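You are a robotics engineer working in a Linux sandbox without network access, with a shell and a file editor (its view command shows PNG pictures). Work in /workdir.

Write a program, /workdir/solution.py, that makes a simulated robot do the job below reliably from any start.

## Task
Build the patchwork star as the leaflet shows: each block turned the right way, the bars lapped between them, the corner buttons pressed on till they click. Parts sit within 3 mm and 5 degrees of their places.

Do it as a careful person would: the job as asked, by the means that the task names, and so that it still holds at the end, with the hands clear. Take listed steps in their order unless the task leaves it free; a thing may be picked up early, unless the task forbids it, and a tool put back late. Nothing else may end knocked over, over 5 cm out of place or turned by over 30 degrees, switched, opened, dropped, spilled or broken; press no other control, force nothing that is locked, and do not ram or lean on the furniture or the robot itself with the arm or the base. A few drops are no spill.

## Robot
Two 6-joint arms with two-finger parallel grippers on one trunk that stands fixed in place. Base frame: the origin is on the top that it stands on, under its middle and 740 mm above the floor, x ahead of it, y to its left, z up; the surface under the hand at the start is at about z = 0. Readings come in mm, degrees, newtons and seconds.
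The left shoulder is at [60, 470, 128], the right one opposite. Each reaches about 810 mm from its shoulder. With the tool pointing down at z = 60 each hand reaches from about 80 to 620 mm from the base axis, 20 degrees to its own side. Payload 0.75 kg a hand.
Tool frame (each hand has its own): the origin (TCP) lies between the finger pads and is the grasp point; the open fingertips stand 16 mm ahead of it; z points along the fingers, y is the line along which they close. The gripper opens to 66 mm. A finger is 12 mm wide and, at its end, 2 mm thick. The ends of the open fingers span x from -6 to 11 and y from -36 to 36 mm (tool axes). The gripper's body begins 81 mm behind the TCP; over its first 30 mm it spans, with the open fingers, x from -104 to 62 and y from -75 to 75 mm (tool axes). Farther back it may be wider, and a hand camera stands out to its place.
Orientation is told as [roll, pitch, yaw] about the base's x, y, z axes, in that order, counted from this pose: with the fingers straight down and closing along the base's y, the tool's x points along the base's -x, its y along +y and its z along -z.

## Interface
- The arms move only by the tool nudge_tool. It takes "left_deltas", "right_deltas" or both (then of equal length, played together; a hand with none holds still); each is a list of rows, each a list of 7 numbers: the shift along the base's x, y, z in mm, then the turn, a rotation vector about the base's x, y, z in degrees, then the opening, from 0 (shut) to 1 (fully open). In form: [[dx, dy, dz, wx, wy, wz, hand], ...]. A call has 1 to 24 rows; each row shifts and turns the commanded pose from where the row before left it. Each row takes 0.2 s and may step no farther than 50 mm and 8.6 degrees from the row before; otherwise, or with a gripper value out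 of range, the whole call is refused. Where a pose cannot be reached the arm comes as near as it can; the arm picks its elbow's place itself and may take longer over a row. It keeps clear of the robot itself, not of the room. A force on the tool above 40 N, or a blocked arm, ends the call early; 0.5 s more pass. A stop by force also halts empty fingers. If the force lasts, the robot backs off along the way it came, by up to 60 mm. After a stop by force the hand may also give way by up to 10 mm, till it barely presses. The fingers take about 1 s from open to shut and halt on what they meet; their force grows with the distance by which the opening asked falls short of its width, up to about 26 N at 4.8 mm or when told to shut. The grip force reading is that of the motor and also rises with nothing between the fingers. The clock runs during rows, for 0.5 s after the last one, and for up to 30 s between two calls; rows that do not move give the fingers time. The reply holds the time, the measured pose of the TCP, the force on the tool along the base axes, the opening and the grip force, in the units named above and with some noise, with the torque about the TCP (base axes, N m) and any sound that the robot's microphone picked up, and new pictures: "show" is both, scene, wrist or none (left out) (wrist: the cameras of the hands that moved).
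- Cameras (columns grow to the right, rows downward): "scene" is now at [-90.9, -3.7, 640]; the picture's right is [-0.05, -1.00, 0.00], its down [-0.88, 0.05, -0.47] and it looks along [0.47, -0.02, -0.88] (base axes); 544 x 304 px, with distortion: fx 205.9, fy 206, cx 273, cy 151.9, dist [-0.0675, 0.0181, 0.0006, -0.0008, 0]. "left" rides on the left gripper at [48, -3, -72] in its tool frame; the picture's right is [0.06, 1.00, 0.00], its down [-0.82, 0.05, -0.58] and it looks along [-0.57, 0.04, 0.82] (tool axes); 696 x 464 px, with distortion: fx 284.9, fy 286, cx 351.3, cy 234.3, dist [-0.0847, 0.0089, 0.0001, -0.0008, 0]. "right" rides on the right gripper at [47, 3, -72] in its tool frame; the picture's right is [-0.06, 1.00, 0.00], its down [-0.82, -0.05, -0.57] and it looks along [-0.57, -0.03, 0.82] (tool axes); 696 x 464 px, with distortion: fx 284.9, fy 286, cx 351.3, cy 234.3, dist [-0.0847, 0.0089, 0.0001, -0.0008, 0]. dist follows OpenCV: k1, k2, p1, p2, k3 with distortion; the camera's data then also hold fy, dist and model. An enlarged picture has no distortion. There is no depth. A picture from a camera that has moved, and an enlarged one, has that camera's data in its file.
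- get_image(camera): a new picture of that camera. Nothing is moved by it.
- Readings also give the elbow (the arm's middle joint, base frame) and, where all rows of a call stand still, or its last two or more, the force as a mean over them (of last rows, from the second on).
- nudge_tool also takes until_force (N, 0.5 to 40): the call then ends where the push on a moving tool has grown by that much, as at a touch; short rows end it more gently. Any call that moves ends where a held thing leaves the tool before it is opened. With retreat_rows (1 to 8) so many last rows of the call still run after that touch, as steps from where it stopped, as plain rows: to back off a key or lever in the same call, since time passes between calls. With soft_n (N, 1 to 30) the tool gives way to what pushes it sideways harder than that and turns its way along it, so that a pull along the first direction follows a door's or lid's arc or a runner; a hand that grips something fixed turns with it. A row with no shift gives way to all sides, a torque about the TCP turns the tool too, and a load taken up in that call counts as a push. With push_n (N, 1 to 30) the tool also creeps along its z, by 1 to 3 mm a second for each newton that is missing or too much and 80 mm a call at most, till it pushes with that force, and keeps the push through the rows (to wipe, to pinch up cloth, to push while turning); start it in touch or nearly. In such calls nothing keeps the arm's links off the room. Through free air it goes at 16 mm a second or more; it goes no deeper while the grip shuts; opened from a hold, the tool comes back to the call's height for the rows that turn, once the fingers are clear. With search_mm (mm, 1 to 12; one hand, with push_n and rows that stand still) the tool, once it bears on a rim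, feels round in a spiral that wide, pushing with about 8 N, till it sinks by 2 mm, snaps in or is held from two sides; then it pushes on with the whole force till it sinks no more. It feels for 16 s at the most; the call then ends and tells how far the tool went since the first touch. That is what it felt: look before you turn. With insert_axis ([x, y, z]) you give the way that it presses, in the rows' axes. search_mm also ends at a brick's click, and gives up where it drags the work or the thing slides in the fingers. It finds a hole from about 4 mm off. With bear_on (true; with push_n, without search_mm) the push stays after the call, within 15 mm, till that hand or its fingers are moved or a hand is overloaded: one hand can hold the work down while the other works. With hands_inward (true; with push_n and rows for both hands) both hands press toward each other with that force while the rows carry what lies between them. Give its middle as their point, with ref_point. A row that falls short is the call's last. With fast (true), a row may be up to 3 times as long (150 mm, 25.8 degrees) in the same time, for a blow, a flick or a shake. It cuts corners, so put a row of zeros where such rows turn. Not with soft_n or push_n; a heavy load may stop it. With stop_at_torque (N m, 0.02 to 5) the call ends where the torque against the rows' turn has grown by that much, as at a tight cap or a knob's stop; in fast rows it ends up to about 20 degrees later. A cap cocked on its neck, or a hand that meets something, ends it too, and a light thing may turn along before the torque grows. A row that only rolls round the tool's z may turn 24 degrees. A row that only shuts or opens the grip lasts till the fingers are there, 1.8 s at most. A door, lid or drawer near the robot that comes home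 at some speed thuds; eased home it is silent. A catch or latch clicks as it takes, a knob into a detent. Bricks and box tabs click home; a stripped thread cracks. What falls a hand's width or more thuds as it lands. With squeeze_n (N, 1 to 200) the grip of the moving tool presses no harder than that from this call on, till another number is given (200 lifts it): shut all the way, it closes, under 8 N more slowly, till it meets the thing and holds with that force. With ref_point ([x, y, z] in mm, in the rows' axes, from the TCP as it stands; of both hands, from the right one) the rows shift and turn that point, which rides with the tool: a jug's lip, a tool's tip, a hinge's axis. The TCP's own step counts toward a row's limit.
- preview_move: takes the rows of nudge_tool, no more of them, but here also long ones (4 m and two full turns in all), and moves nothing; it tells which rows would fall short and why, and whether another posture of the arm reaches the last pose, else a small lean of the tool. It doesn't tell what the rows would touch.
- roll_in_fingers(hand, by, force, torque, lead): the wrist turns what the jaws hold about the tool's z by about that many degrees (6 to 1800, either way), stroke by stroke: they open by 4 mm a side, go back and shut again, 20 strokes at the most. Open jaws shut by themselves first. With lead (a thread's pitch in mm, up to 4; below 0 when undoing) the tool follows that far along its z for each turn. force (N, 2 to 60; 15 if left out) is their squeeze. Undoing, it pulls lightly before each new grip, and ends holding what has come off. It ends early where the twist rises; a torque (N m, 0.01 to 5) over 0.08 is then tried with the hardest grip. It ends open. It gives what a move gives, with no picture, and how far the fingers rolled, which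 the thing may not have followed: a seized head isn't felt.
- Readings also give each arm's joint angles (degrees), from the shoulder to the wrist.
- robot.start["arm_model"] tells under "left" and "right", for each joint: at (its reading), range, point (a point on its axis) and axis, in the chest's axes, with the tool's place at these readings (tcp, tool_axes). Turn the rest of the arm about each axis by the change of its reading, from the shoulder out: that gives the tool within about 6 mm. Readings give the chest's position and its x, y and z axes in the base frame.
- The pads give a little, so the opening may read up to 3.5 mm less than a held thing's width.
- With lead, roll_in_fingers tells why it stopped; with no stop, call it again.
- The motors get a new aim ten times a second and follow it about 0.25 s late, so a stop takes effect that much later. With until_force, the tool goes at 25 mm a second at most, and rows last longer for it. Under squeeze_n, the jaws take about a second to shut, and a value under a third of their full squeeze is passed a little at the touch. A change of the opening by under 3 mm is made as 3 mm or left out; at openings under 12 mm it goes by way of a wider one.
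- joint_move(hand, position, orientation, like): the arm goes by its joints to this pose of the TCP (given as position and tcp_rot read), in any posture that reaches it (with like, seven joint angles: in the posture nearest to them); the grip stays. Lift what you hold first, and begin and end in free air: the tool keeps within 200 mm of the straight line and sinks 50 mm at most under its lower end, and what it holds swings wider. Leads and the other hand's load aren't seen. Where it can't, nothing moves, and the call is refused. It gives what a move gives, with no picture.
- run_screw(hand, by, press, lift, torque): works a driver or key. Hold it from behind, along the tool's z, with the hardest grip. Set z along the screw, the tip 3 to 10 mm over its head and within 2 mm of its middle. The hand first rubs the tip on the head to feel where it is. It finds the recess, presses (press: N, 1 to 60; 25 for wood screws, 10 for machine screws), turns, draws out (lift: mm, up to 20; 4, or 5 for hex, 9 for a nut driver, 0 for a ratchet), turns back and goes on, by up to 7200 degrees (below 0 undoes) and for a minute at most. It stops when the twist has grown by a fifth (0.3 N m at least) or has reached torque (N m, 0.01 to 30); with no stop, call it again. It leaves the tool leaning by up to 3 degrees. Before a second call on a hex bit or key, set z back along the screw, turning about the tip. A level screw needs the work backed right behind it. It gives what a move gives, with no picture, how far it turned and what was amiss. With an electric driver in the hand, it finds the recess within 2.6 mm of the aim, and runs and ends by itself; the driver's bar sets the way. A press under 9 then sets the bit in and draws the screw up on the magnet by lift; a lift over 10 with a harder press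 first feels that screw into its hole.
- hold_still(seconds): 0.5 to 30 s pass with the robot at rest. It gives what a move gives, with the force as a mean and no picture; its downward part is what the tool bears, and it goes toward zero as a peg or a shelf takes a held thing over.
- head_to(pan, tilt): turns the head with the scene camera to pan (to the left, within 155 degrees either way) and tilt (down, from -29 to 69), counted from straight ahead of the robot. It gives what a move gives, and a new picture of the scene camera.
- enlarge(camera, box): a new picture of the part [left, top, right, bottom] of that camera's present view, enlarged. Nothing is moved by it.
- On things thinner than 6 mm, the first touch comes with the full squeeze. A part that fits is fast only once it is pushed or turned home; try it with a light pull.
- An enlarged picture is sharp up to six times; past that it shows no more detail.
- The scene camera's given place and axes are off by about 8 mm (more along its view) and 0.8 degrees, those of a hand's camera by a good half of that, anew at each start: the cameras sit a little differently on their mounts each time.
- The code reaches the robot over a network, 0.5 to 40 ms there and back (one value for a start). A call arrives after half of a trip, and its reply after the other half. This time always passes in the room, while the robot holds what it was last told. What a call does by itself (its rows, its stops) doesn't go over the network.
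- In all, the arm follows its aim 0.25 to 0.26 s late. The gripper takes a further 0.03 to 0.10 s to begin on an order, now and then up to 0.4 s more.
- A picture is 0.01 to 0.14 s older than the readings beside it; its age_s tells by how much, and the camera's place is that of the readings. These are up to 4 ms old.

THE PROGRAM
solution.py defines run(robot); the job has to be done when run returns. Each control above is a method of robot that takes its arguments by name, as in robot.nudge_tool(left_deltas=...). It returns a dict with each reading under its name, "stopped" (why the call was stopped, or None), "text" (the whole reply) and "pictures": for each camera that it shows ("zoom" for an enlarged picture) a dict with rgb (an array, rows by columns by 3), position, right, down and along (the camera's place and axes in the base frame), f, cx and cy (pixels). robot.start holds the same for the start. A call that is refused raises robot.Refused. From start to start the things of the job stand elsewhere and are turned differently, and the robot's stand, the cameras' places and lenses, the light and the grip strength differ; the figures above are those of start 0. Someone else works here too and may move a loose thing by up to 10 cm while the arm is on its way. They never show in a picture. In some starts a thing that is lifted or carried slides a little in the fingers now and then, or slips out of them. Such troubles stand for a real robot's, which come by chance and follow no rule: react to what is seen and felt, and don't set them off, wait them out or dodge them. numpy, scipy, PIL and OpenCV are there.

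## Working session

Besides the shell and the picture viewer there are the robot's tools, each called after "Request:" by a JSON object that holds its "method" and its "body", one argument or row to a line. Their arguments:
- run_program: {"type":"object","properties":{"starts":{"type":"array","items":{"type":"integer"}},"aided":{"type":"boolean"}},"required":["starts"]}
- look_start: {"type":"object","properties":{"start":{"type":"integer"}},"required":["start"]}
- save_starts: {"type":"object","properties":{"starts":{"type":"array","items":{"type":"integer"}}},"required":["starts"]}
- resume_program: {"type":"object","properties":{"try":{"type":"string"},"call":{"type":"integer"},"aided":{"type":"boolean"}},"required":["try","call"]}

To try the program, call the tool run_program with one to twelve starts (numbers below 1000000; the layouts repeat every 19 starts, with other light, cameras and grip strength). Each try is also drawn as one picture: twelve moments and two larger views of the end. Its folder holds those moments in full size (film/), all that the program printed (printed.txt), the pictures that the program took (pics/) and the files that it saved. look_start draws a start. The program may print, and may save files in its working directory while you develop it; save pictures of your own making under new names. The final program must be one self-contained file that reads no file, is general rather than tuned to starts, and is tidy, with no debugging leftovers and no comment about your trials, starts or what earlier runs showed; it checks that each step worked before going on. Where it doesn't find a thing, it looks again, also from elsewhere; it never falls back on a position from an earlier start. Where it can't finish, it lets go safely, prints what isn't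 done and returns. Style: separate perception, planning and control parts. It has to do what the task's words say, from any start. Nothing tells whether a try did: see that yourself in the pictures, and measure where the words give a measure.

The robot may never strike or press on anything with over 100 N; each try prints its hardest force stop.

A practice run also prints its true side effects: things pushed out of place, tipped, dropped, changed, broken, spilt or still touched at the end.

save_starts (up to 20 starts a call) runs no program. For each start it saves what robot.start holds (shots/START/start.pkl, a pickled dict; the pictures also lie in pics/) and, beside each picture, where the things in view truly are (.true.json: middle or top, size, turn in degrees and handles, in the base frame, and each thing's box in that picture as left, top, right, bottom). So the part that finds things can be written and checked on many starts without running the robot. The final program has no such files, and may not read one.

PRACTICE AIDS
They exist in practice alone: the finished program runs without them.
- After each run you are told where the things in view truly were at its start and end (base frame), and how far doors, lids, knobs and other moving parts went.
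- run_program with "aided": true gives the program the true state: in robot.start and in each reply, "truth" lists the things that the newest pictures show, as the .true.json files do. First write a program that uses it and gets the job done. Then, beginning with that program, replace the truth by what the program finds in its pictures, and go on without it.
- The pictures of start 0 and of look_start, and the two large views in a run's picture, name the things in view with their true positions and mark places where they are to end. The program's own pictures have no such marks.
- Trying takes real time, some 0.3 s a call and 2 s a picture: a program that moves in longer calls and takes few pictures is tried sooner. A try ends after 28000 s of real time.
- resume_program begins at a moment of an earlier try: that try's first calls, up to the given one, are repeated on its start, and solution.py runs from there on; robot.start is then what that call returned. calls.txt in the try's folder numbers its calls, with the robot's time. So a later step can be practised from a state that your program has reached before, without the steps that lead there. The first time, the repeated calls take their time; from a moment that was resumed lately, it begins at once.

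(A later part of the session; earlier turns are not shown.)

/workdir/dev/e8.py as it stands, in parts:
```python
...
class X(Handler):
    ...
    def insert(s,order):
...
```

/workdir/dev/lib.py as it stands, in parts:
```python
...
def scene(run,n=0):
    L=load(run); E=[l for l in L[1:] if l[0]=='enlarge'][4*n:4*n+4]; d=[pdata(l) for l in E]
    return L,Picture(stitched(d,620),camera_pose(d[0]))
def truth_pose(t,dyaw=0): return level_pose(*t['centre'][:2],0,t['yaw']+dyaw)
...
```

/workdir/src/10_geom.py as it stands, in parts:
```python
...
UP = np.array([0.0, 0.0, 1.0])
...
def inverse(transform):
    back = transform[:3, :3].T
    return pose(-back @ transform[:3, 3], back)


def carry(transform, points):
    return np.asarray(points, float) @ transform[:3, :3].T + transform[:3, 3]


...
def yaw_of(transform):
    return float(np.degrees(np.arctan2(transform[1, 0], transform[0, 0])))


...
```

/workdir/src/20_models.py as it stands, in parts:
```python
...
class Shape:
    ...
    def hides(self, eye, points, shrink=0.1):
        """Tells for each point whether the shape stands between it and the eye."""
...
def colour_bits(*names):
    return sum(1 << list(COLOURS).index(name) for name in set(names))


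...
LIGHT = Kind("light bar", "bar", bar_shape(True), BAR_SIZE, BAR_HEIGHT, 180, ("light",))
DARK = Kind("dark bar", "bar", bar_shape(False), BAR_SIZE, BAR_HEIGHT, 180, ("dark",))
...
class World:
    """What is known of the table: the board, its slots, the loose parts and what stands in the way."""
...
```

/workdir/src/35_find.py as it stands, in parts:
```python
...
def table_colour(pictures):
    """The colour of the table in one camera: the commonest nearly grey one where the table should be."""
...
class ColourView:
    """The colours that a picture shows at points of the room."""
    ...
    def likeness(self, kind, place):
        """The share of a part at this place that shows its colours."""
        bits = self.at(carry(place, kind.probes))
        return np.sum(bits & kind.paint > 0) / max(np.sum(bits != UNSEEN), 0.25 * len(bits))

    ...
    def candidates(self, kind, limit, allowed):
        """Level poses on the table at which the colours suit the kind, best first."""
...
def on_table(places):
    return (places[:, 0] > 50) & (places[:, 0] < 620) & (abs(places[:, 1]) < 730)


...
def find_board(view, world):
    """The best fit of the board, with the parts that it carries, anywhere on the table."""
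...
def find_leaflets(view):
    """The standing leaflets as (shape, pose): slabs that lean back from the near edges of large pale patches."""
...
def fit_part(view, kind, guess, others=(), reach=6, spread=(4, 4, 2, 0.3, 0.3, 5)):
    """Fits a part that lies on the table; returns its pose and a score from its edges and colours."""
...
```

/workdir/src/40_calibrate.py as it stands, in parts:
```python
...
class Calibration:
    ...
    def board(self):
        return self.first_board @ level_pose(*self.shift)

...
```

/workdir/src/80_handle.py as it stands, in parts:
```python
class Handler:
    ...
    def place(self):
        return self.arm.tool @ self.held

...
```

```bash
cd /workdir && cat src/70_workshop.py src/80_handle.py dev/e9.py dev/rec.py dev/lib.py dev/ov.py dev/mont.py tmp/det2.py
```

```text
# ======================================================================================
# Control: looking, taking and setting down
# ======================================================================================


class Workshop:
    """The robot at its table: keeps the picture of the world up to date and moves the hands through it."""

    HEAD_TILT = 55
    OVERVIEW_SLOPES, OVERVIEW_FOCAL = np.array([0.88, 0.46]), 600

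    def __init__(self, robot):
        self.robot = robot
        self.arms = {hand: Arm(robot, hand) for hand in HANDS}
        self.world = World()
        self.planner = Planner(self.world, {hand: arm.kinematics for hand, arm in self.arms.items()})
        self.head_correction = np.eye(4)
        self.whites = {}
        self.busy = None

    def overview(self, pan=0):
        """A sharp picture of the table from the head, joined from four enlarged ones."""
        data = self.robot.head_to(pan=pan, tilt=self.HEAD_TILT)["pictures"]["scene"]
        middle, tiles = np.array([data["cx"], data["cy"]]), []
        for side in itertools.product((-1, 1), repeat=2):
            corners = np.sort([middle - 4 * np.array(side), middle + data["f"] * self.OVERVIEW_SLOPES * side], axis=0)
            box = np.clip(corners, 0, data["rgb"].shape[1::-1]).astype(int).ravel().tolist()
            tiles.append(self.robot.enlarge(camera="scene", box=box)["pictures"]["zoom"])
        picture = Picture(stitched(tiles, self.OVERVIEW_FOCAL), camera_pose(data) @ self.head_correction)
        if "scene" not in self.whites:
            self.whites["scene"] = table_colour([picture])
        return ColourView(picture, self.whites["scene"])

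    def look_for_board(self):
        """Returns an overview that shows the board, and the board's pose in it."""
        for pan in (0, 20, -20):
            view = self.overview(pan)
            fit = find_board(view, self.world.assembly())
            if fit and fit.quality > 0.7:
                return view, fit.place
        raise Setback("the board is not to be seen")

    def aligned(self, view, seen_board):
        """The same view, with the camera put where the board's known pose says that it is."""
        view.picture.place = self.world.board @ inverse(seen_board) @ view.picture.place
        return ColourView(view.picture, self.whites["scene"])

    def calibrate(self):
        """Learns the errors of both arms and of the head camera; begins anew if the board is moved meanwhile."""
        self.rest()
        view, seen = self.look_for_board()
        for _ in range(3):
            self.world.board = levelled(seen)
            self.world.fixtures = find_leaflets(self.aligned(view, seen))
            calibration, before = Calibration(self.robot.start, self.world.board), seen
            for hand, arm in self.arms.items():
                pictures = []
                for angles in self.planner.viewpoints(hand, arm.model.mount):
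                    self.go(arm, arm.kinematics.forward(angles), route=joint_route)
                    pictures.append(arm.picture())
                    calibration.add(hand, arm.q, pictures[-1], self.world.assembly())
                self.whites[hand] = table_colour(pictures)
            self.rest()
            view, seen = self.look_for_board()
            if calibration.sound() and np.abs(pose_twist(inverse(before) @ seen)).max() < 3:
                for hand, arm in self.arms.items():
                    arm.model = calibration.models[hand]
                    arm.note(arm.reply)
                self.world.board = levelled(calibration.board)
                self.head_correction = inverse(view.picture.place) @ self.world.board @ inverse(seen) @ view.picture.place
                return
        raise Setback("the arms' views of the board do not agree")

    def survey(self):
        """Finds the board, the leaflets and all loose parts anew."""
        self.rest()
        view, seen = self.look_for_board()
        self.world.board = levelled(seen)
        view = self.aligned(view, seen)
        self.world.fixtures, self.world.parts = find_leaflets(view), []
        for pan in (None, -25, 25):
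            missing = [slot.kind for slot in self.world.open_slots()]
            for part in self.world.parts:
                missing.remove(part.kind)
            if missing and pan is not None:
                view = self.overview(pan)
                fit = fit_edges(view.picture, self.world.assembly(), self.world.board, (8, 8, 8, 0.8, 0.8, 3))
                view = self.aligned(view, fit.place) if fit.quality > 0.7 else view
            self.world.parts += [Part(part.kind, levelled(part.place))
                                 for part in find_parts(view, missing, self.world.bodies())]

    def rest(self):
        for hand, arm in self.arms.items():
            if np.linalg.norm(arm.tool[:3, 3] - rest_pose(hand)[:3, 3]) > 40:
                self.swing(arm, rest_pose(hand))
        self.busy = None

    def go(self, arm, tool, load=None, route=None):
        """Brings a hand, with the points of its load, to a pose; the other hand makes room first."""
        if self.busy not in (None, arm):
            self.rest()
        self.busy = arm
        self.swing(arm, tool, load, route)

    def swing(self, arm, tool, load=None, route=None):
        points = hand_points(max(arm.gap, arm.opening * FULL_GAP))
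        points = points if load is None else np.vstack([points, load])
        stations = self.planner.way(arm.hand, arm.angles, arm.angles_for(tool), points, route or arm.kinematics.route)
        if not stations:
            raise Setback(f"the {arm.hand} hand finds no free way")
        arm.travel(stations, route or arm.kinematics.route)

    def view(self, arm):
        return ColourView(arm.picture(), self.whites[arm.hand])


class Handler:
    """Carries out one planned move."""

    TRIES = 10

    def __init__(self, workshop, move):
        self.workshop, self.world, self.move = workshop, workshop.world, move
        self.arm, self.kind = workshop.arms[move.hand], move.part.kind
        self.handling = HANDLING[self.kind.family]
        self.held = inverse(move.grip)
        self.holding = False
        self.seat = move.goal
        if move.slot:
            self.seat_on_board = inverse(self.world.board) @ move.goal

    @property
    def place(self):
        return self.arm.tool @ self.held

    @property
    def error(self):
        return misplacement(self.kind, self.place, self.seat)

    def tool_for(self, place):
        return place @ inverse(self.held)

    def over_seat(self, height, aside=(0, 0)):
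        return self.tool_for(self.seat @ level_pose(*aside, height))

    def carry_out(self):
        self.take()
        if self.move.slot:
            self.fit_in()
        else:
            self.set_down()

    def take(self):
        arm, part = self.arm, self.move.part
        arm.opening = self.handling.taking_gap / FULL_GAP
        self.workshop.go(arm, at_carry_height(self.tool_for(part.place), part.place))
        view, others = self.workshop.view(arm), self.world.bodies(without=part)
        place = part.place
        for reach in (24, 8):
            place, score = fit_part(view, self.kind, place, others, reach, (8, 8, 5, 0.3, 0.3, 5))
        dbg('hover', self.kind.name, arm.hand, round(score, 2), pose_twist(inverse(part.place) @ place))  #DBG
        if score < 0.6 or np.linalg.norm(place[:2, 3] - part.place[:2, 3]) > 16:
            raise Setback(f"the {self.kind.name} is not where it was")
        if self.kind is BUTTON:
            place = pose(place[:3, 3], part.place[:3, :3])
        place = shifted(levelled(place), place[2, 3] * UP)
        tool = self.tool_for(place)
        arm.move(shifted(tool, (self.kind.height + 4) * UP))
        arm.settle(shifted(tool, (self.kind.height + 4) * UP), 2.5)
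        arm.move(shifted(tool, UP), 0.3)
        arm.settle(tool, 1.5, 2)
        dbg('at part', pose_twist(inverse(tool) @ arm.tool), arm.force)  #DBG
        self.held = inverse(arm.tool) @ place
        arm.open_to(0)
        dbg('gripped', arm.gap, arm.force)  #DBG
        if abs(arm.gap - self.handling.width + 1) > 3:
            arm.open_to(self.handling.taking_gap)
            raise Setback(f"the fingers did not close on the {self.kind.name}")
        self.world.parts.remove(part)
        self.holding = True
        arm.move(at_carry_height(arm.tool, place))
        self.see_held(arm.picture())

    def see_held(self, picture):
        """Measures how the part sits in the fingers."""
        if self.arm.gap < self.handling.width - 4:
            raise Setback(f"the {self.kind.name} has slipped out")
        fit = track_held(picture, self.kind, self.place)
        dbg('  held', round(fit.quality, 2), pose_twist(inverse(self.place) @ fit.place))  #DBG
        self.held = inverse(self.arm.tool) @ fit.place

    def see_board(self, picture):
        """Measures where the board, and with it the seat, stands for this hand."""
        fit = track_board(picture, self.world, [(self.kind.shape, self.place)])
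        dbg('  board', round(fit.quality, 2), len(fit.points), pose_twist(inverse(self.world.board) @ fit.place))  #DBG
        if fit.quality < 0.6:
            raise Setback("the board is not where it was")
        self.world.board, self.seat = levelled(fit.place), fit.place @ self.seat_on_board
        return fit.place

    def look(self, pushing=False):
        picture = self.arm.picture(pushing)
        self.see_held(picture)
        board = self.see_board(picture)
        keep('look', hand=self.arm.hand, kind=self.kind.name, cam=picture.place, tool=self.arm.tool, place=self.place, board=board, seat=self.seat, filled=[x.filled for x in self.world.slots])  #DBG
        dbg('look', self.error, self.arm.force)  #DBG

    def bring_over(self, goal):
        load = carry(self.held, self.kind.shape.points[::3])
        self.workshop.go(self.arm, at_carry_height(self.tool_for(goal), goal), load)

    def let_go(self):
        self.arm.relax()
        self.arm.open_to(self.handling.leaving_gap)
        self.holding = False
        place = self.place
        self.arm.move(at_carry_height(self.arm.tool, place))
        self.held = inverse(self.arm.tool) @ place

    def set_down(self):
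        self.bring_over(self.seat)
        self.see_held(self.arm.picture())
        self.arm.move(self.over_seat(8))
        self.arm.move(self.over_seat(-2), 0.15, touching=True)
        dbg('down', self.error, self.arm.force)  #DBG
        self.world.parts.append(Part(self.kind, levelled(self.place)))
        self.let_go()

    def fit_in(self):
        arm, slot = self.arm, self.move.slot
        self.bring_over(self.seat)
        self.look()
        by_fixed_bar = self.kind.family == "block" and slot.local[1, 3] > PITCH / 2
        aside = self.seat_on_board[:2, :2].T @ (0, -3 * by_fixed_bar)
        arm.settle(self.over_seat(max(slot.entry, BAR_HEIGHT * by_fixed_bar) + 12, aside), 2)
        snag = slot.entry
        for attempt in range(self.TRIES):
            guided = snag + 2 < slot.entry
            arm.move(self.over_seat(snag + 6, aside if attempt == 0 else (0, 0)), touching=guided)
            self.look()
            arm.move(self.over_seat(snag + 2), touching=guided)
            dbg('ready', self.error, arm.force)  #DBG
            arm.move(self.over_seat(snag - 3), 0.06, touching=True)
            dbg('tap', self.error, arm.force)  #DBG
            if self.sink():
                break
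            snag = min(self.error[2], slot.entry)
        else:
            raise Setback(f"the {self.kind.name} does not go in")
        dbg('RESULT', self.kind.name, slot.local[:2, 3], 'tries', attempt + 1)  #DBG
        self.let_go()
        self.check_seat()

    def sink(self):
        """Pushes the part down its guides, giving way to the side; tells whether it got to the end."""
        arm, depth, clicks = self.arm, self.handling.short_of_seat, self.arm.clicks
        seen_at = np.inf
        for _ in range(30):
            if self.kind.family == "bar" and (self.error[2] < seen_at - 6 or self.error[2] < depth + 0.8):
                before = self.error[2]
                self.look(pushing=True)
                seen_at = self.error[2]
                if seen_at > before + 2.5:
                    return False
            x, y, height, turn = self.error
            if self.kind is BUTTON:
                if arm.clicks > clicks:
                    return True
                if arm.force[2] > (30 if height < self.move.slot.entry - 1.5 else 7):
                    return False
            elif height < depth + 0.8:
                return True
            elif arm.force[2] > 8:
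                return height < depth + 1.5
            side = arm.force[:2] * max(0.0, 1 - 2 / (np.linalg.norm(arm.force[:2]) + 1e-9))
            shift = 0.5 * side - 0.5 * self.seat[:2, :2] @ (x, y) * (not side.any())
            arm.nudge((*shift, -np.clip(height - depth, 1.5, 2 if arm.force[2] > 4 else 4), 0, 0, -0.5 * turn))
            dbg('sink', self.error, arm.force, 'CLICK' * (arm.clicks > clicks))  #DBG
        return False

    def check_seat(self):
        picture = self.arm.picture()
        board = self.see_board(picture)
        others = [(shape, board @ local) for shape, local in self.world.assembly()]
        fit = track_seated(picture, self.kind, self.seat, others)
        keep('check', hand=self.arm.hand, kind=self.kind.name, cam=picture.place, tool=self.arm.tool, place=fit.place, board=board, seat=self.seat, filled=[x.filled for x in self.world.slots])  #DBG
        dbg('CHECK', round(fit.quality, 2), pose_twist(inverse(self.seat) @ fit.place))  #DBG
        self.move.slot.filled = True
def run(robot):
    rb=Rec(robot)
    try:
        w=Workshop(rb); w.calibrate(); w.survey(); print(len(w.world.parts),'parts'); bad=0
        while w.world.open_slots():
            snapshot(w); slots=[s for s in w.world.open_slots() if s.step==w.world.open_slots()[0].step]
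            m=w.planner.next_move([p for p in w.world.parts if any(p.kind is s.kind for s in slots)],slots,w.busy and w.busy.hand)
            if m is None: print('no move'); break
            x=Handler(w,m); dbg('MOVE',m.hand,m.part.kind.name,m.slot and m.slot.local[:2,3],'lean',180-tilt_of(m.grip),'reach',np.linalg.norm((m.goal[:3,3]-x.arm.kinematics.shoulder)[:2]))
            try: x.carry_out()
            except Setback as e:
                dbg('SETBACK',e); print(e); bad+=1
                if bad>3 or x.holding: x.arm.picture(True); w.overview(); break
                x.arm.move(shifted(x.arm.tool,max(0,100-x.arm.tool[2,3])*UP)); w.survey(); continue
        else: w.rest(); w.overview()
        print(len(w.world.open_slots()),'open')
    except Exception: print(traceback.format_exc()[-500:])
    finally: rb.save()
import pickle, time, traceback
np.set_printoptions(suppress=True,precision=2,linewidth=200)
REC=[]
def dbg(*a):
    with open('dbg.txt','a') as f: print(len(REC[0].log)-1 if REC else '',*[round(v,2) if isinstance(v,float) else v for v in a],file=f)
class Rec:
    """development wrapper: logs every call"""
    def __init__(s,robot):
        s.robot=robot; s.start=robot.start; s.Refused=robot.Refused; s.t0=time.time(); s.tag=None
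        s.log=[('start',{},s.strip(robot.start),None)]; s.extra=lambda:{}; REC[:]=[s]; s.notes=[]
    def strip(s,r):
        o={k:v for k,v in r.items() if k!='pictures'}
        o['pictures']={c:{k:(v if k!='rgb' else cv2.imencode('.png',v)[1]) for k,v in p.items()} for c,p in r.get('pictures',{}).items()}
        return o
    def __getattr__(s,name):
        def f(**kw):
            r=getattr(s.robot,name)(**kw)
            s.log.append((name,kw,s.strip(r),dict(tag=s.tag,t=time.time()-s.t0,**s.extra())))
            return r
        return f
    def save(s): pickle.dump(s.log,open('log.pkl','wb')); pickle.dump(s.notes,open('notes.pkl','wb')); print('real time',round(time.time()-s.t0))
def keep(what,**kw): REC[0].notes.append((len(REC[0].log)-1,what,kw))
def snapshot(w):
    keep('state',board=w.world.board,filled=[s.filled for s in w.world.slots],parts=[(p.kind.name,p.place) for p in w.world.parts],
         fixtures=[(s.boxes,T) for s,T in w.world.fixtures],errors={h:a.model.errors for h,a in w.arms.items()},
         mounts={h:a.model.rated_mount for h,a in w.arms.items()},aims={h:a.aim for h,a in w.arms.items()},
         head=w.head_correction,whites=dict(w.whites),busy=w.busy and w.busy.hand)
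import pickle,sys,glob,time,types
import numpy as np, cv2
src=''.join(open(f).read() for f in sorted(glob.glob('/workdir/src/*.py')))
exec(compile(src,'src','exec'),globals())
sys.path.insert(0,'/workdir/dev')
from mont import mont
np.set_printoptions(suppress=True,precision=2,linewidth=200)
def load(run): return pickle.load(open(f'/workdir/runs/{run}/log.pkl','rb'))
def pdata(entry,cam=None):
    ps=entry[2]['pictures']; p=dict(ps[cam or next(iter(ps))]); p['rgb']=cv2.imdecode(p['rgb'],1); return p
def canvas(pic,sc=1): return cv2.resize(pic.rgb[:,:,::-1],None,fx=sc,fy=sc,interpolation=cv2.INTER_CUBIC)
def dots(im,pic,P,col=(255,0,0),r=.9):
    sc=im.shape[1]/pic.size[0]
    for u in pic.project(P):
        if abs(u).max()<5000:
            p=((u+.5)*sc-.5)*16; cv2.circle(im,(int(p[0]),int(p[1])),int(r*16),col,-1,cv2.LINE_AA,4)
    return im
def shade(im,pic):
    sc=im.shape[1]/pic.size[0]
    for h in pic.shadows:
        s=np.vstack([np.linspace(a,b,60) for a,b in zip(h,np.roll(h,-1,0))]); dots(im,pic,carry(pic.place,np.c_[s,np.ones(len(s))]*50),(0,255,0),.7)
    return im
I4=np.eye(4)
def calib(st):
    x,M,B=pickle.load(open('/workdir/tmp/cal.pkl','rb'))[st]; return x,M,B
def handpic(L,k,h,cal,cam=None):
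    x,M,B=cal; K=Kinematics(L[0][2],h); o=x[12*HANDS.index(h):][:12]; r=L[k][2]
    T=K.forward(K.read(r,h)+o[:6]); C=T@M[h]@twist_pose(o[6:])
    return Picture(pdata(L[k],cam),C,[carry(T,c) for s in(-1,1) for c in finger_corners(r[h+'_finger_gap'],s)]),T
def residuals(pic,pieces,place,others=()):
    P,Tn=visible_edges(pic,pieces,place,others); px=pic.project(P); al=pic.project(P+.1*Tn)-px; n=al[:,::-1]*(-1,1)/np.linalg.norm(al,axis=1,keepdims=True)
    f,s=pic.edges_across(px,n,3); v=s*np.exp(-.5*(f/1.2)**2); t=v.sum(1)
    return P,(v*f).sum(1)/(t+1e-9),t/(t+.2),n
def show(pic,pieces,place,others=(),sc=2,im=None):
    P,r,w,n=residuals(pic,pieces,place,others); im=shade(canvas(pic,sc),pic) if im is None else im
    dots(im,pic,P[w>.4],(255,0,0)); dots(im,pic,P[w<=.4],(0,0,255)); return im
PAL=np.zeros((2100,3),np.uint8)
for n_,c_ in dict(grey=(110,110,110),cream=(255,255,255),board=(150,220,240),light=(0,140,255),dark=(20,50,110),red=(0,0,230),teal=(160,160,0),yellow=(0,240,240)).items(): PAL[colour_bits(n_)]=c_
def scene(run,n=0):
    L=load(run); E=[l for l in L[1:] if l[0]=='enlarge'][4*n:4*n+4]; d=[pdata(l) for l in E]
    return L,Picture(stitched(d,620),camera_pose(d[0]))
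def truth_pose(t,dyaw=0): return level_pose(*t['centre'][:2],0,t['yaw']+dyaw)
KINDS={k.name:k for k in (TEAL,RED,YELLOW,LIGHT,DARK,BUTTON)}
def notes(run): return pickle.load(open(f'/workdir/runs/{run}/notes.pkl','rb'))
def looked(L,N,k):
    n=[x[2] for x in N if x[0]==k and x[1] in('look','check')][0]; h=n['hand']
    pic=Picture(pdata(L[k],h),n['cam'],[carry(n['tool'],c) for s in(-1,1) for c in finger_corners(L[k][2][h+'_finger_gap'],s)])
    w=World(board=n['board'])
    for s,f in zip(w.slots,n['filled']): s.filled=f
    return pic,w,KINDS[n['kind']],n
def overlay(L,N,k,sc=2):
    pic,w,kind,n=looked(L,N,k); im=show(pic,w.assembly(),w.board,[(kind.shape,n['place'])],sc)
    P,r,t,_=residuals(pic,[(kind.shape,I4)],n['place'],w.bodies()); dots(im,pic,P[t>.4],(0,255,255)); dots(im,pic,P[t<=.4],(255,0,255)); return im
def state(N,k):
    n=[x[2] for x in N if x[0]<=k and x[1]=='state'][-1]; w=World(board=n['board'])
    for s,f in zip(w.slots,n['filled']): s.filled=f
    w.parts=[Part(KINDS[a],T) for a,T in n['parts']]; w.fixtures=[(Shape(b,step=100),T) for b,T in n['fixtures']]
    return w,n
def overviews(L): return [k for k,l in enumerate(L) if l[0]=='head_to' and k+4<len(L) and all(x[0]=='enlarge' for x in L[k+1:k+5])]
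def overview(L,N,k):
    w,n=state(N,max(k,[x[0] for x in N if x[1]=='state'][0])); p=Picture(stitched([pdata(l) for l in L[k+1:k+5]],600),camera_pose(pdata(L[k],'scene'))@n['head'])
    return ColourView(p,n['whites']['scene']),w
def u8(im): return im.clip(0,255).astype(np.uint8)
import sys; sys.path.insert(0,'/workdir/dev')
from lib import *
L=load(sys.argv[1]); N=notes(sys.argv[1])
cv2.imwrite('tmp/a.png',mont([overlay(L,N,int(k)) for k in sys.argv[4:]],int(sys.argv[2]),float(sys.argv[3])))
import pickle,sys,cv2,numpy as np
def mont(ims,cols,sc=1):
    h=max(i.shape[0] for i in ims);w=max(i.shape[1] for i in ims)
    ims=[cv2.copyMakeBorder(i,0,h-i.shape[0],0,w-i.shape[1],0) for i in ims]
    while len(ims)%cols: ims.append(ims[0]*0)
    o=np.vstack([np.hstack(ims[i:i+cols]) for i in range(0,len(ims),cols)])
    return cv2.resize(o,None,fx=sc,fy=sc,interpolation=cv2.INTER_AREA)
if __name__=='__main__':
    L=pickle.load(open(sys.argv[1]+'/log.pkl','rb'))
    if len(sys.argv)==2:
        print([(k,l[3] and l[3]['tag'],*l[2]['pictures']) for k,l in enumerate(L) if l[2]['pictures']])
    else:
        ims=[]
        for k in map(int,sys.argv[4:]):
            for c,p in L[k][2]['pictures'].items():
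                im=cv2.imdecode(p['rgb'],1)[:,:,::-1].copy(); cv2.putText(im,f'{k} {c}',(5,22),0,.7,(255,0,255),2); ims.append(im)
        cv2.imwrite('tmp/a.png',mont(ims,int(sys.argv[2]),float(sys.argv[3])))
import sys; sys.path.insert(0,'dev'); from lib import *
ims=[]
for st in [int(a) for a in sys.argv[1:]]:
    L,p=scene(f'010_start{st}'); tr=L[0][2]['truth']; white=table_colour([p]); t0=time.time(); W=World()
    f=find_board(ColourView(p,white),W); W.board=truth_pose(tr[0]); p.place=W.board@inverse(f.place)@p.place
    v=ColourView(p,white); W.fixtures=find_leaflets(v); t1=time.time(); parts=find_parts(v,[s.kind for s in W.slots],W.bodies())
    im=np.clip(p.rgb[:,:,::-1],0,255).astype(np.uint8).copy(); err=[]
    for x in parts: dots(im,p,visible_edges(p,[(x.kind.shape,I4)],x.place,[])[0],(255,0,0),.8)
    for sh,T in W.fixtures:
        for y in (sh.low[1],sh.high[1]): dots(im,p,carry(T,np.linspace((0,y,0),(0,y,300),60)),(255,0,255),1.5)
        dots(im,p,carry(T,np.linspace((0,sh.low[1],0),(0,sh.high[1],0),60)),(255,0,255),1.5)
    for t in tr[1:]:
        x=min(parts,key=lambda x:np.linalg.norm(x.place[:2,3]-t['centre'][:2])); err.append((np.linalg.norm(x.place[:2,3]-t['centre'][:2]),abs(wrap(yaw_of(x.place)-t['yaw']+90*(x.kind.family=='block'),x.kind.symmetry))))
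    print(st,round(f.quality,2),len(parts),len(W.fixtures),np.max(err,0),[int(100*fit_part(v,x.kind,x.place,W.bodies())[1]) for x in parts],round(t1-t0,1),round(time.time()-t1,1)); ims.append(im)
cv2.imwrite('tmp/a.png',mont(ims,1,.9))
```

```bash
cd /workdir && ls start0/pics runs/012_start1 runs/012_start1/film | head -60; sed -n 1,200p runs/012_start1/dbg.txt | tail -120
```

```text
runs/012_start1:
calls.txt
dbg.txt
film
film.png
log.pkl
notes.pkl
pics
printed.txt
solution.py

runs/012_start1/film:
00_0s.png
01_31s.png
02_58s.png
03_93s.png
04_110s.png
05_161s.png
06_209s.png
07_289s.png
08_356s.png
09_508s.png
10_595s.png
11_637s.png

start0/pics:
000_left.json
000_left.png
000_right.json
000_right.png
000_scene.json
000_scene.png
153   board 0.88 539 [ 0.2   0.11 -0.16 -0.29  0.07 -0.01]
153 look [ 0.8   0.69 13.61 -0.32] [ 1.7 -1.3 -0.4]
154 ready [ 0.56  1.63 11.03  0.1 ] [0.  0.8 1. ]
155 tap [ 0.32 -0.48  4.41  0.03] [ 1.9 -2.8  2.6]
156 sink [ 0.52 -0.54  0.55  0.04] [ 0.3 -2.1  1.9] 
156 RESULT yellow block [0. 0.] tries 1
160   board 0.92 850 [-0.56 -0.06 -0.22 -0.28 -0.01  0.02]
160 CHECK 0.98 [ 0.23 -0.41 -0.67 -0.05 -0.2   0.05]
160 MOVE left red block [ 0. 71.] lean 24.0 reach 591.16
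162 hover red block left 0.99 [ 1.5   4.05 -1.87 -0.13  0.11 -0.62]
164 at part [-0.15 -0.12 -0.24 -0.02  0.01 -0.06] [ 0.4 -0.9  1.2]
165 gripped 53.1 [-1.1 -0.4  5. ]
167   held 0.97 [-0.76 -0.3   1.3  -0.09  0.11 -0.18]
170   held 0.98 [ 0.1  -0.13  0.14 -0.14  0.12 -0.01]
170   board 0.91 803 [-1.9  -0.24  0.36 -0.41  0.02  0.06]
170 look [ 1.04  4.22 62.14 -0.49] [-0.5  2.4 -1. ]
174   held 0.97 [ 0.   -0.01  0.21 -0.04  0.06 -0.01]
174   board 0.79 598 [ 0.31  0.24  0.29 -0.23 -0.   -0.06]
174 look [ 3.61 -0.84 12.84  0.19] [ 0.9 -1.8 -0.1]
175 ready [-0.51  1.16 12.23 -0.13] [-2.7  0.3  2.1]
176 tap [ 0.24 -0.28  5.15 -0.1 ] [0.6 0.5 2.5]
177 sink [-0.02 -0.29  2.26 -0.03] [ 0.8 -1.3  2.3] 
178 sink [ 0.32 -0.33 -0.1  -0.07] [ 0.5 -1.1  2.1] 
178 RESULT red block [ 0. 71.] tries 1
182   board 0.9 1149 [-0.44 -0.26  0.23 -0.3   0.04  0.14]
182 CHECK 0.99 [ 0.13 -0.17 -1.94  0.06  1.81 -0.04]
182 MOVE left teal block [ 71. -71.] lean 12.0 reach 581.92
184 hover teal block left 0.99 [-0.89 -7.07 -1.27 -0.15  0.17  0.3 ]
186 at part [ 1.   -0.14 -0.2   0.1   0.19 -0.33] [-0.1 -0.2  0.3]
187 gripped 53.1 [ 0.6 -1.4  6.3]
189   held 0.98 [ 0.29 -0.42  1.36 -0.2   0.25  0.25]
191   held 0.98 [ 0.05 -0.03 -0.08 -0.16  0.12 -0.04]
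191   board 0.83 417 [ 2.71  1.89  0.81  0.77  0.25 -0.09]
191 look [ 1.78 -2.53 61.98 -0.43] [-0.9  1.6 -1.6]
195   held 0.98 [-0.1  -0.01  0.08 -0.09  0.12  0.05]
195   board 0.82 261 [-0.02 -0.61  0.55  0.22 -0.38  0.2 ]
195 look [-0.41 -0.   11.83 -0.21] [-0.8  2.7 -1.6]
196 ready [-1.37  0.37  9.37  0.21] [ 1.5 -7.  -0.6]
197 tap [-0.06 -0.06  2.96 -0.09] [ 0.6 -1.2 -2.5]
198 sink [ 0.05 -0.13  3.06 -0.09] [ 1.  -2.7 -0.3] 
199 sink [ 0.06  0.02  3.08 -0.1 ] [0.8 0.2 0.4] 
200 sink [-0.09  0.31  2.35 -0.03] [-0.3 -1.7  0.7] 
201 sink [-0.08  0.43  1.07 -0.01] [-0.4 -1.1  1.5] 
202 sink [-0.    0.38  0.17 -0.02] [ 1.4 -0.2  1.9] 
202 RESULT teal block [ 71. -71.] tries 1
206   board 0.87 543 [ 0.13  0.36  0.33  0.02  0.32 -0.25]
206 CHECK 0.97 [-0.46 -0.21 -0.6  -0.62  0.94  0.15]
206 MOVE left red block [71. -0.] lean 24.0 reach 614.59
208 hover red block left 1.0 [ 0.81 -9.09 -1.26 -0.14  0.14  0.02]
210 at part [ 1.02  0.15  0.15  0.39  0.27 -0.06] [ 0.3 -0.4  1.2]
211 gripped 53.1 [-0.7  0.1  6.9]
213   held 0.97 [ 0.93 -0.21  1.05 -0.28  0.24  0.03]
216   held 0.85 [-0.7   0.97  1.99  0.09 -0.11  0.02]
216   board 0.94 881 [-1.19  0.29  0.04 -0.01  0.14  0.03]
216 look [-2.59  1.96 65.09 -0.25] [-1.7  3.4 -1.7]
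219   held 0.98 [ 0.96 -0.87 -2.11 -0.11  0.04  0.01]
219   board 0.83 610 [ 0.17 -0.39  0.21  0.1   0.12  0.04]
219 look [ 0.7  -0.29 12.05 -0.28] [-2.1  1.9 -0.3]
220 ready [-0.99 -1.05 10.57  0.2 ] [-3.1  4.9  0.3]
221 tap [ 0.29  0.59  4.02 -0.32] [-0.3 -1.7  1.1]
222 sink [ 0.26  0.37  0.39 -0.32] [-0.2  0.   0.6] 
222 RESULT red block [71. -0.] tries 1
226   board 0.92 1279 [-0.23 -0.11  0.13  0.03  0.13 -0.05]
226 CHECK 0.99 [ 0.07  0.06 -1.36 -0.66  0.94 -0.28]
226 MOVE left teal block None lean 12.0 reach 355.11
229 hover teal block left 1.0 [ 6.42  2.29 -1.01  0.15  0.21  0.44]
231 at part [ 0.22 -0.49  0.32  0.35  0.25 -0.11] [ 0.  -0.8  1.4]
232 gripped 53.1 [ 0.9 -0.7  9.1]
234   held 0.99 [ 0.95  0.48  0.32 -0.05  0.09  0.01]
237   held 0.98 [-0.08  0.02  0.09 -0.13  0.06 -0.04]
239 down [ 0.3  -0.32  0.27 -0.07] [ 0.3  3.5 12.3]
242 MOVE right teal block [71. 71.] lean 24.0 reach 546.98
247 hover teal block right 0.99 [ 2.9   0.5  -1.73 -0.13  0.11  0.19]
249 at part [-0.53  0.74 -0.23  0.01  0.05 -0.15] [ 0.1 -0.2  1.8]
250 gripped 53.1 [ 0.1 -1.7  1.8]
252   held 0.97 [ 1.48 -0.3  -0.01 -0.19  0.2   0.3 ]
255   held 0.97 [-0.07 -0.21  0.09 -0.16  0.21  0.03]
255   board 0.87 1089 [-1.24 -1.45 -0.28  0.36  0.19 -0.04]
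255 look [ 0.61  3.68 59.97 -0.3 ] [-0.6 -0.3 -0.7]
258   held 0.94 [-0.02  0.03  0.8  -0.18  0.13  0.04]
258   board 0.79 863 [ 1.3  -0.5  -0.76  0.19  0.15  0.02]
258 look [-0.18 -2.25 15.13  0.18] [-0.2  0.7 -0.8]
259 ready [-0.97  0.41 11.15 -0.21] [-2.  -2.4  1. ]
260 tap [0.5  0.1  4.35 0.13] [0.8 1.1 0.6]
261 sink [ 0.52 -0.46  0.78  0.15] [0.3 1.1 1.8] 
261 RESULT teal block [71. 71.] tries 1
265   board 0.9 1352 [-0.73  0.3  -0.28  0.3   0.2  -0.09]
265 CHECK 0.99 [-0.16 -0.38 -1.35 -0.96  2.57  0.09]
265 MOVE right light bar [   0.  -106.5] lean 0.0 reach 508.62
268 hover light bar right 0.96 [ 0.62 -0.24 -0.1  -0.11  0.24 -0.19]
271 at part [ 0.71 -0.03  0.06  0.08  0.05 -0.28] [0.4 0.3 1.3]
272 gripped 15.0 [-1.7 -1.1  3.6]
274   held 0.98 [ 0.07  0.57  0.78 -0.06  0.08  0.44]
276   held 0.97 [ 0.18  0.02  0.12 -0.02 -0.08  0.04]
276   board 0.82 994 [ 1.64  0.05 -0.05  0.18 -0.11  0.15]
276 look [ 2.39 -0.7  60.62  0.29] [ 1.1  1.5 -0.1]
279   held 0.96 [-0.11 -0.09  0.14 -0.07  0.06  0.02]
279   board 0.89 840 [-0.31 -0.2  -0.13  0.15 -0.08  0.04]
279 look [-1.79  0.38 39.04  0.56] [ 1.6  1.9 -0.9]
280 ready [ 0.52 -1.12 41.11  0.01] [-0.8 -2.9 -1.2]
281 tap [ 0.3  -0.34 34.51 -0.17] [ 0.4 -0.2  1.1]
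282   held 0.95 [-0.08 -0.01  0.12 -0.05  0.1   0.01]
282   board 0.86 820 [ 0.   -0.07 -0.    0.13 -0.1   0.05]
282 look [ 0.31 -0.42 34.16 -0.21] [ 0.5 -0.5  0.8]
283 sink [-0.24  0.   31.17 -0.21] [0.1 0.2 0.7] 
284 sink [-0.19 -0.15 26.57 -0.04] [-0.7 -0.5  0.7] 
285   held 0.95 [ 0.04 -0.06 -0.14 -0.05 -0.11  0.05]
285   board 0.85 796 [ 0.31 -0.08 -0.12  0.07 -0.22 -0.06]
285 look [-0.14 -0.14 25.71  0.07] [-1.   0.5  0. ]
286 sink [ 0.79  0.14 23.41  0.12] [0.4 0.7 0.9] 
287 sink [ 0.39  0.09 19.09  0.15] [0.  0.5 1.3] 
288   held 0.95 [-0.1  -0.04  0.18 -0.1   0.11 -0.03]
288   board 0.84 748 [-0.29 -0.14  0.12  0.04 -0.18  0.03]
288 look [ 0.07 -0.07 18.47  0.09] [0.2 0.  0.4]
289 sink [-0.27  0.01 14.74  0.08] [ 0.1 -0.1  1. ] 
290 sink [ 0.04  0.01 10.63  0.05] [-0.1  0.   0.4] 
291   held 0.93 [-0.   -0.04 -0.03 -0.06 -0.02 -0.02]
291   board 0.82 714 [ 0.15 -0.19 -0.25  0.06 -0.33 -0.03]
291 look [ 0.05 -0.22 10.61  0.06] [-0.6  0.3  0.7]
292 sink [-0.19 -0.15  6.53  0.11] [0.2 0.7 1.3] 
```

View /workdir/start0/pics/000_scene.png

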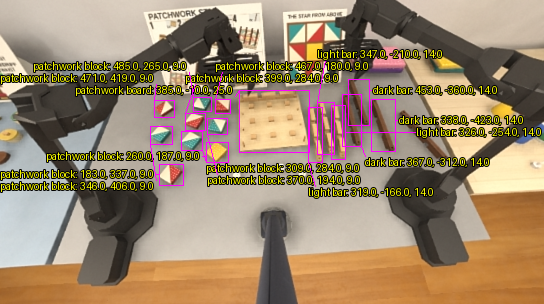

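```bash
cd /workdir && tail -175 runs/012_start1/dbg.txt | grep -v '  held\|  board' | cut -c1-110
```

```text
282 look [ 0.31 -0.42 34.16 -0.21] [ 0.5 -0.5  0.8]
283 sink [-0.24  0.   31.17 -0.21] [0.1 0.2 0.7] 
284 sink [-0.19 -0.15 26.57 -0.04] [-0.7 -0.5  0.7] 
285 look [-0.14 -0.14 25.71  0.07] [-1.   0.5  0. ]
286 sink [ 0.79  0.14 23.41  0.12] [0.4 0.7 0.9] 
287 sink [ 0.39  0.09 19.09  0.15] [0.  0.5 1.3] 
288 look [ 0.07 -0.07 18.47  0.09] [0.2 0.  0.4]
289 sink [-0.27  0.01 14.74  0.08] [ 0.1 -0.1  1. ] 
290 sink [ 0.04  0.01 10.63  0.05] [-0.1  0.   0.4] 
291 look [ 0.05 -0.22 10.61  0.06] [-0.6  0.3  0.7]
292 sink [-0.19 -0.15  6.53  0.11] [0.2 0.7 1.3] 
293 sink [-0.45 -0.53  5.07 -0.02] [-1.  -0.4 -0.1] 
294 look [-0.28 -0.45  4.91 -0.04] [ 0.1 -0.5  0.5]
294 RESULT light bar [   0.  -106.5] tries 1
298 CHECK 0.99 [-0.02  0.29  0.53 -0.11  0.04 -0.12]
298 MOVE right light bar [  0.  -35.5] lean 10.0 reach 538.45
300 hover light bar right 0.98 [ 0.04 -0.34 -0.31  0.14 -0.2  -0.12]
302 at part [ 1.16 -0.49  0.77  0.32  0.12 -0.28] [0.6 0.8 1.2]
303 gripped 15.0 [1.4 0.2 5.3]
307 look [ 0.23  0.19 61.53  0.1 ] [0.6 0.9 0.3]
310 look [ 0.19  0.95 23.64  0.14] [-0.3  0.4 -1.1]
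311 ready [ 0.33 -1.08 22.38 -0.14] [-1.8 -2.8 -0.5]
312 tap [-0.61  0.34 13.64 -0.06] [0.2 0.2 0.7]
313 look [-0.82  0.38 13.98  0.02] [-0.4 -0.6  0. ]
314 sink [-0.55  0.19 11.44  0.02] [-0.2 -0.6  1.4] 
315 sink [-0.13 -0.33  6.85 -0.  ] [0.8 0.3 0.1] 
316 look [ 0.02 -0.15  6.57  0.11] [0.6 0.3 0.2]
317 sink [ 0.32 -0.31  5.18  0.11] [-0.2  0.   1.3] 
318 look [ 0.18 -0.27  4.62  0.09] [-0.8  0.1  0.8]
318 RESULT light bar [  0.  -35.5] tries 1
322 CHECK 0.98 [-0.04 -0.01 -0.29 -0.06  0.51 -0.01]
322 MOVE right light bar [ 0.  35.5] lean 10.0 reach 577.52
324 hover light bar right 0.98 [ 0.62 -0.4  -0.63 -0.13  0.13 -0.12]
327 at part [ 0.56 -0.38  0.37  0.06  0.16 -0.09] [-0.2 -0.2  1.9]
328 gripped 15.0 [1.4 1.2 5.7]
332 look [-0.05 -0.6  61.19 -0.1 ] [-0.8  0.6 -0.7]
335 look [-0.97 -0.6  23.83  0.22] [ 0.8  0.9 -0.6]
336 ready [ 1.73  0.54 20.01  0.23] [3.9 3.5 0.1]
337 tap [-0.08  0.38 16.69 -0.26] [-0.5  0.1  2.2]
338 look [-0.24  0.46 16.68 -0.31] [ 0.3 -0.4  1.9]
339 sink [ 0.13  0.17 10.4  -0.24] [-1.3 -0.8  0.5] 
340 look [ 0.48 -0.12  9.02 -0.19] [-0.6 -0.2 -0.7]
341 sink [-0.09  0.38  7.14 -0.03] [-1.1 -0.7  0.6] 
342 sink [-0.27  0.5   5.7  -0.02] [-0.9 -0.6  0.8] 
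343 look [-0.12  0.3   5.12 -0.02] [0.9 0.6 0.1]
343 RESULT light bar [ 0.  35.5] tries 1
347 CHECK 0.99 [-0.02 -0.27  0.81  0.19  0.27 -0.03]
347 MOVE right dark bar [106.5   0. ] lean 10.0 reach 472.7
349 hover dark bar right 1.0 [ 0.75  0.49 -1.39  0.    0.17 -0.19]
352 at part [ 0.12 -0.74  0.78  0.13  0.56 -0.09] [0.5 0.8 1.5]
353 gripped 15.3 [-0.1  1.   6.5]
358 look [-4.07 -2.36 61.97  0.3 ] [ 0.7 -0.1 -1.1]
361 look [ 0.28 -0.68 28.52 -0.12] [ 1.5  1.9 -0.7]
362 ready [-0.62 -0.17 25.09  0.06] [-1.8 -2.1 -0.8]
363 tap [-1.11 -0.32 22.74 -0.21] [-1.3 -2.   6.2]
364 look [-1.99 -0.41 23.54 -0.08] [-0.9 -1.7  6.9]
365 sink [-2.08 -0.41 23.56 -0.08] [ 0.5 -0.8 10.8] 
367 look [-0.12 -0.04 30.7   0.27] [ 1.8  0.5 -1.2]
368 ready [ 0.02  0.08 24.4  -0.23] [-1.  -2.3  0.2]
369 tap [-0.67 -0.66 22.36 -0.27] [-0.3  0.7 12. ]
370 look [-1.1  -0.63 23.31 -0.25] [-0.2 -1.  10.2]
372 look [-0.11  0.06 29.52  0.39] [ 0.8  0.2 -1. ]
373 ready [ 0.28  0.62 23.24 -0.05] [ 0.3 -0.6  0.9]
374 tap [-0.1   0.03 22.51 -0.21] [-2.7 -3.1  9.2]
375 look [-0.34 -0.16 22.95 -0.15] [-1.6 -2.8  9.9]
377 look [-0.6  -1.62 31.07 -0.01] [ 1.1  1.  -0.1]
378 ready [ 0.08  0.11 23.54  0.06] [0.2 0.4 0.4]
379 tap [ 0.01  0.28 22.17  0.04] [-1.9 -1.5  5.5]
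380 look [-0.42  0.12 22.8   0.17] [-2.1 -2.5  5.4]
381 sink [-0.75 -0.25 22.92  0.18] [-2.2 -2.8  8.4] 
383 look [-0.32 -0.9  30.92  0.03] [ 1.   1.9 -0.3]
384 ready [-0.49  0.28 23.79  0.01] [ 0.3  0.  -0.1]
385 tap [-0.25 -0.04 21.99 -0.02] [-0.2 -1.   8.9]
386 look [-0.91 -0.28 22.97 -0.12] [-0.7 -0.8 10.6]
388 look [-0.15 -1.1  31.49 -0.01] [ 0.5  1.4 -0.9]
389 ready [-0.27 -0.04 23.17 -0.26] [-0.4 -0.5  0.9]
390 tap [-0.31  0.08 22.76 -0.09] [-1.9 -1.4 10.7]
391 look [-1.13 -0.26 22.96 -0.1 ] [-2.2 -2.  11.1]
393 look [-0.07 -0.87 30.37  0.  ] [ 2.2  1.  -1.2]
394 ready [ 0.94  0.69 22.17  0.05] [-1.4 -1.3 -0.7]
395 tap [ 0.92 -0.36 21.39 -0.15] [-2.3 -1.4  8. ]
396 look [ 0.39 -0.78 22.29 -0.19] [-2.2 -0.3  8. ]
397 sink [ 0.58 -0.69 22.04 -0.18] [-3.7 -1.9  9.4] 
399 look [ 0.64  0.79 30.54 -0.12] [ 0.2  0.1 -0.3]
400 ready [-0.5  -0.2  25.46 -0.04] [-0.1 -0.3  2.1]
401 tap [-0.63 -0.26 22.8  -0.04] [-2.6 -3.1 13.3]
402 look [-1.41 -0.8  22.89 -0.17] [-2.2 -2.9 14. ]
404 look [ 0.06 -1.39 29.9   0.23] [ 1.5  1.3 -0.2]
405 ready [-0.53 -0.03 23.77 -0.19] [ 0.6 -0.4  0.6]
406 tap [-0.98 -0.21 22.36 -0.16] [-0.8 -0.8  8.9]
407 look [-1.63 -0.36 23.03 -0.09] [-0.9 -0.6 10. ]
409 look [-0.08 -0.38 29.19  0.29] [ 0.2  1.5 -0.8]
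410 ready [ 0.14  0.18 23.11  0.17] [-0.4  0.1  0.8]
411 tap [ 0.66 -0.73 21.53 -0.13] [-2.7 -1.7  6.5]
412 look [-0.17 -0.83 22.28 -0.19] [-2.1 -2.   6.2]
413 sink [ 0.03 -0.77 21.86 -0.16] [-3.  -2.1 12.7] 
413 SETBACK the dark bar does not go in
```

```bash
cd /workdir && ls runs/012_start1/pics | head -5; tail -5 runs/012_start1/calls.txt; cat runs/012_start1/printed.txt | cut -c1-400 | head
```

```text
000_left.json
000_left.png
000_right.json
000_right.png
000_scene.json
415 637.2 s head_to
416 637.3 s enlarge
417 637.3 s enlarge
418 637.4 s enlarge
419 637.4 s enlarge
20 parts
the dark bar does not go in
8 open
real time 1018
```

```bash
cd /workdir && cat > tmp/d18.py <<'E'
import sys; sys.path.insert(0,'dev'); from lib import *
L,p=scene('010_start18'); tr=L[0][2]['truth']; white=table_colour([p]); W=World()
f=find_board(ColourView(p,white),W); W.board=truth_pose(tr[0]); p.place=W.board@inverse(f.place)@p.place
v=ColourView(p,white); W.fixtures=find_leaflets(v)
for t in tr:
    if 'bar' in t['name']: print(t['name'],t['centre'],t['yaw'])
bodies=W.bodies(); eye=p.place[:3,3]
def op(places):
    keep=on_table(places)
    for shape, where in bodies:
        back = inverse(where)
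        keep[keep] = ~shape.hides(carry(back, eye), carry(back, places[keep] + 8 * UP))
    return keep
for kind in (LIGHT,DARK):
  for g in v.candidates(kind,12,op):
    pl,s=fit_part(v,kind,g,bodies); print(kind.name,g[:2,3],round(yaw_of(g)),'->',pl[:3,3],round(yaw_of(pl),1),round(s,2),round(v.likeness(kind,pl),2))
PAL[colour_bits('white')]=(255,200,200)
cv2.imwrite('tmp/a.png',np.vstack([u8(p.rgb[:,:,::-1])[:380,500:],PAL[v.map][:380,500:]]))
E
python3 tmp/d18.py
```

```text
light bar [390.0, -260.0, 14.0] -3.0
light bar [381.0, -312.0, 14.0] 2.0
light bar [390.0, -370.0, 14.0] -2.0
dark bar [393.0, -408.0, 14.0] 0.0
dark bar [392.0, -456.0, 14.0] 6.0
dark bar [381.0, -536.0, 14.0] -175.0
light bar [ 388. -260.] 177 -> [ 388.51 -260.15    0.28] 176.9 0.95 0.99
light bar [ 392. -376.] 0 -> [ 388.43 -374.15    0.41] 0.5 0.61 0.75
light bar [ 376. -316.] 0 -> [ 379.04 -312.02    0.42] 1.6 0.79 0.69
light bar [ 340. -256.] 177 -> [ 318.3  -256.75   -0.58] 177.0 0.65 0.7
light bar [ 428. -264.] 174 -> [ 406.92 -261.89   -1.54] 176.9 0.66 0.9
light bar [ 328. -320.] 0 -> [ 308.93 -314.64   -0.76] 1.7 0.61 0.51
light bar [ 300. -252.] 174 -> [ 317.02 -256.03    1.05] 177.0 0.66 0.7
light bar [ 336. -372.] 174 -> [ 318.39 -367.29   -0.6 ] 177.5 0.6 0.5
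light bar [ 436. -376.] 0 -> [ 444.74 -372.88   -0.55] -2.3 0.57 0.47
light bar [ 428. -316.] 3 -> [ 433.26 -310.55    0.38] 1.6 0.53 0.43
light bar [ 468. -268.] 174 -> [ 460.84 -264.75   -1.4 ] 176.9 0.63 0.68
dark bar [ 380. -536.] 6 -> [ 378.79 -537.61   -0.36] 5.1 0.98 1.0
dark bar [ 392. -456.] 6 -> [ 390.14 -456.33   -0.  ] 5.9 0.97 1.0
dark bar [ 284. -568.] 24 -> [ 300.71 -563.03    0.56] 22.8 0.4 0.93
dark bar [ 396. -440.] 15 -> [ 387.93 -443.18   -0.62] 13.3 0.51 0.96
dark bar [ 392. -412.] 0 -> [ 392.08 -409.11   -1.  ] -0.4 0.93 1.0
dark bar [ 332. -548.] 15 -> [ 315.27 -553.37   -0.4 ] 17.4 0.37 0.85
dark bar [ 396. -400.] 177 -> [ 390.61 -401.69    0.99] 176.2 0.52 0.99
dark bar [ 264. -564.] 18 -> [ 269.45 -563.96    0.11] 20.9 0.4 0.85
dark bar [ 420. -532.] 0 -> [ 406.38 -534.24    0.61] 4.9 0.62 0.89
dark bar [ 380. -524.] 6 -> [ 370.39 -522.82   -0.64] 4.8 0.41 0.65
dark bar [ 296. -576.] 27 -> [ 305.18 -569.12   -0.8 ] 25.7 0.41 0.89
dark bar [ 380. -432.] 165 -> [ 388.1  -432.24   -0.12] 166.7 0.42 0.88
```

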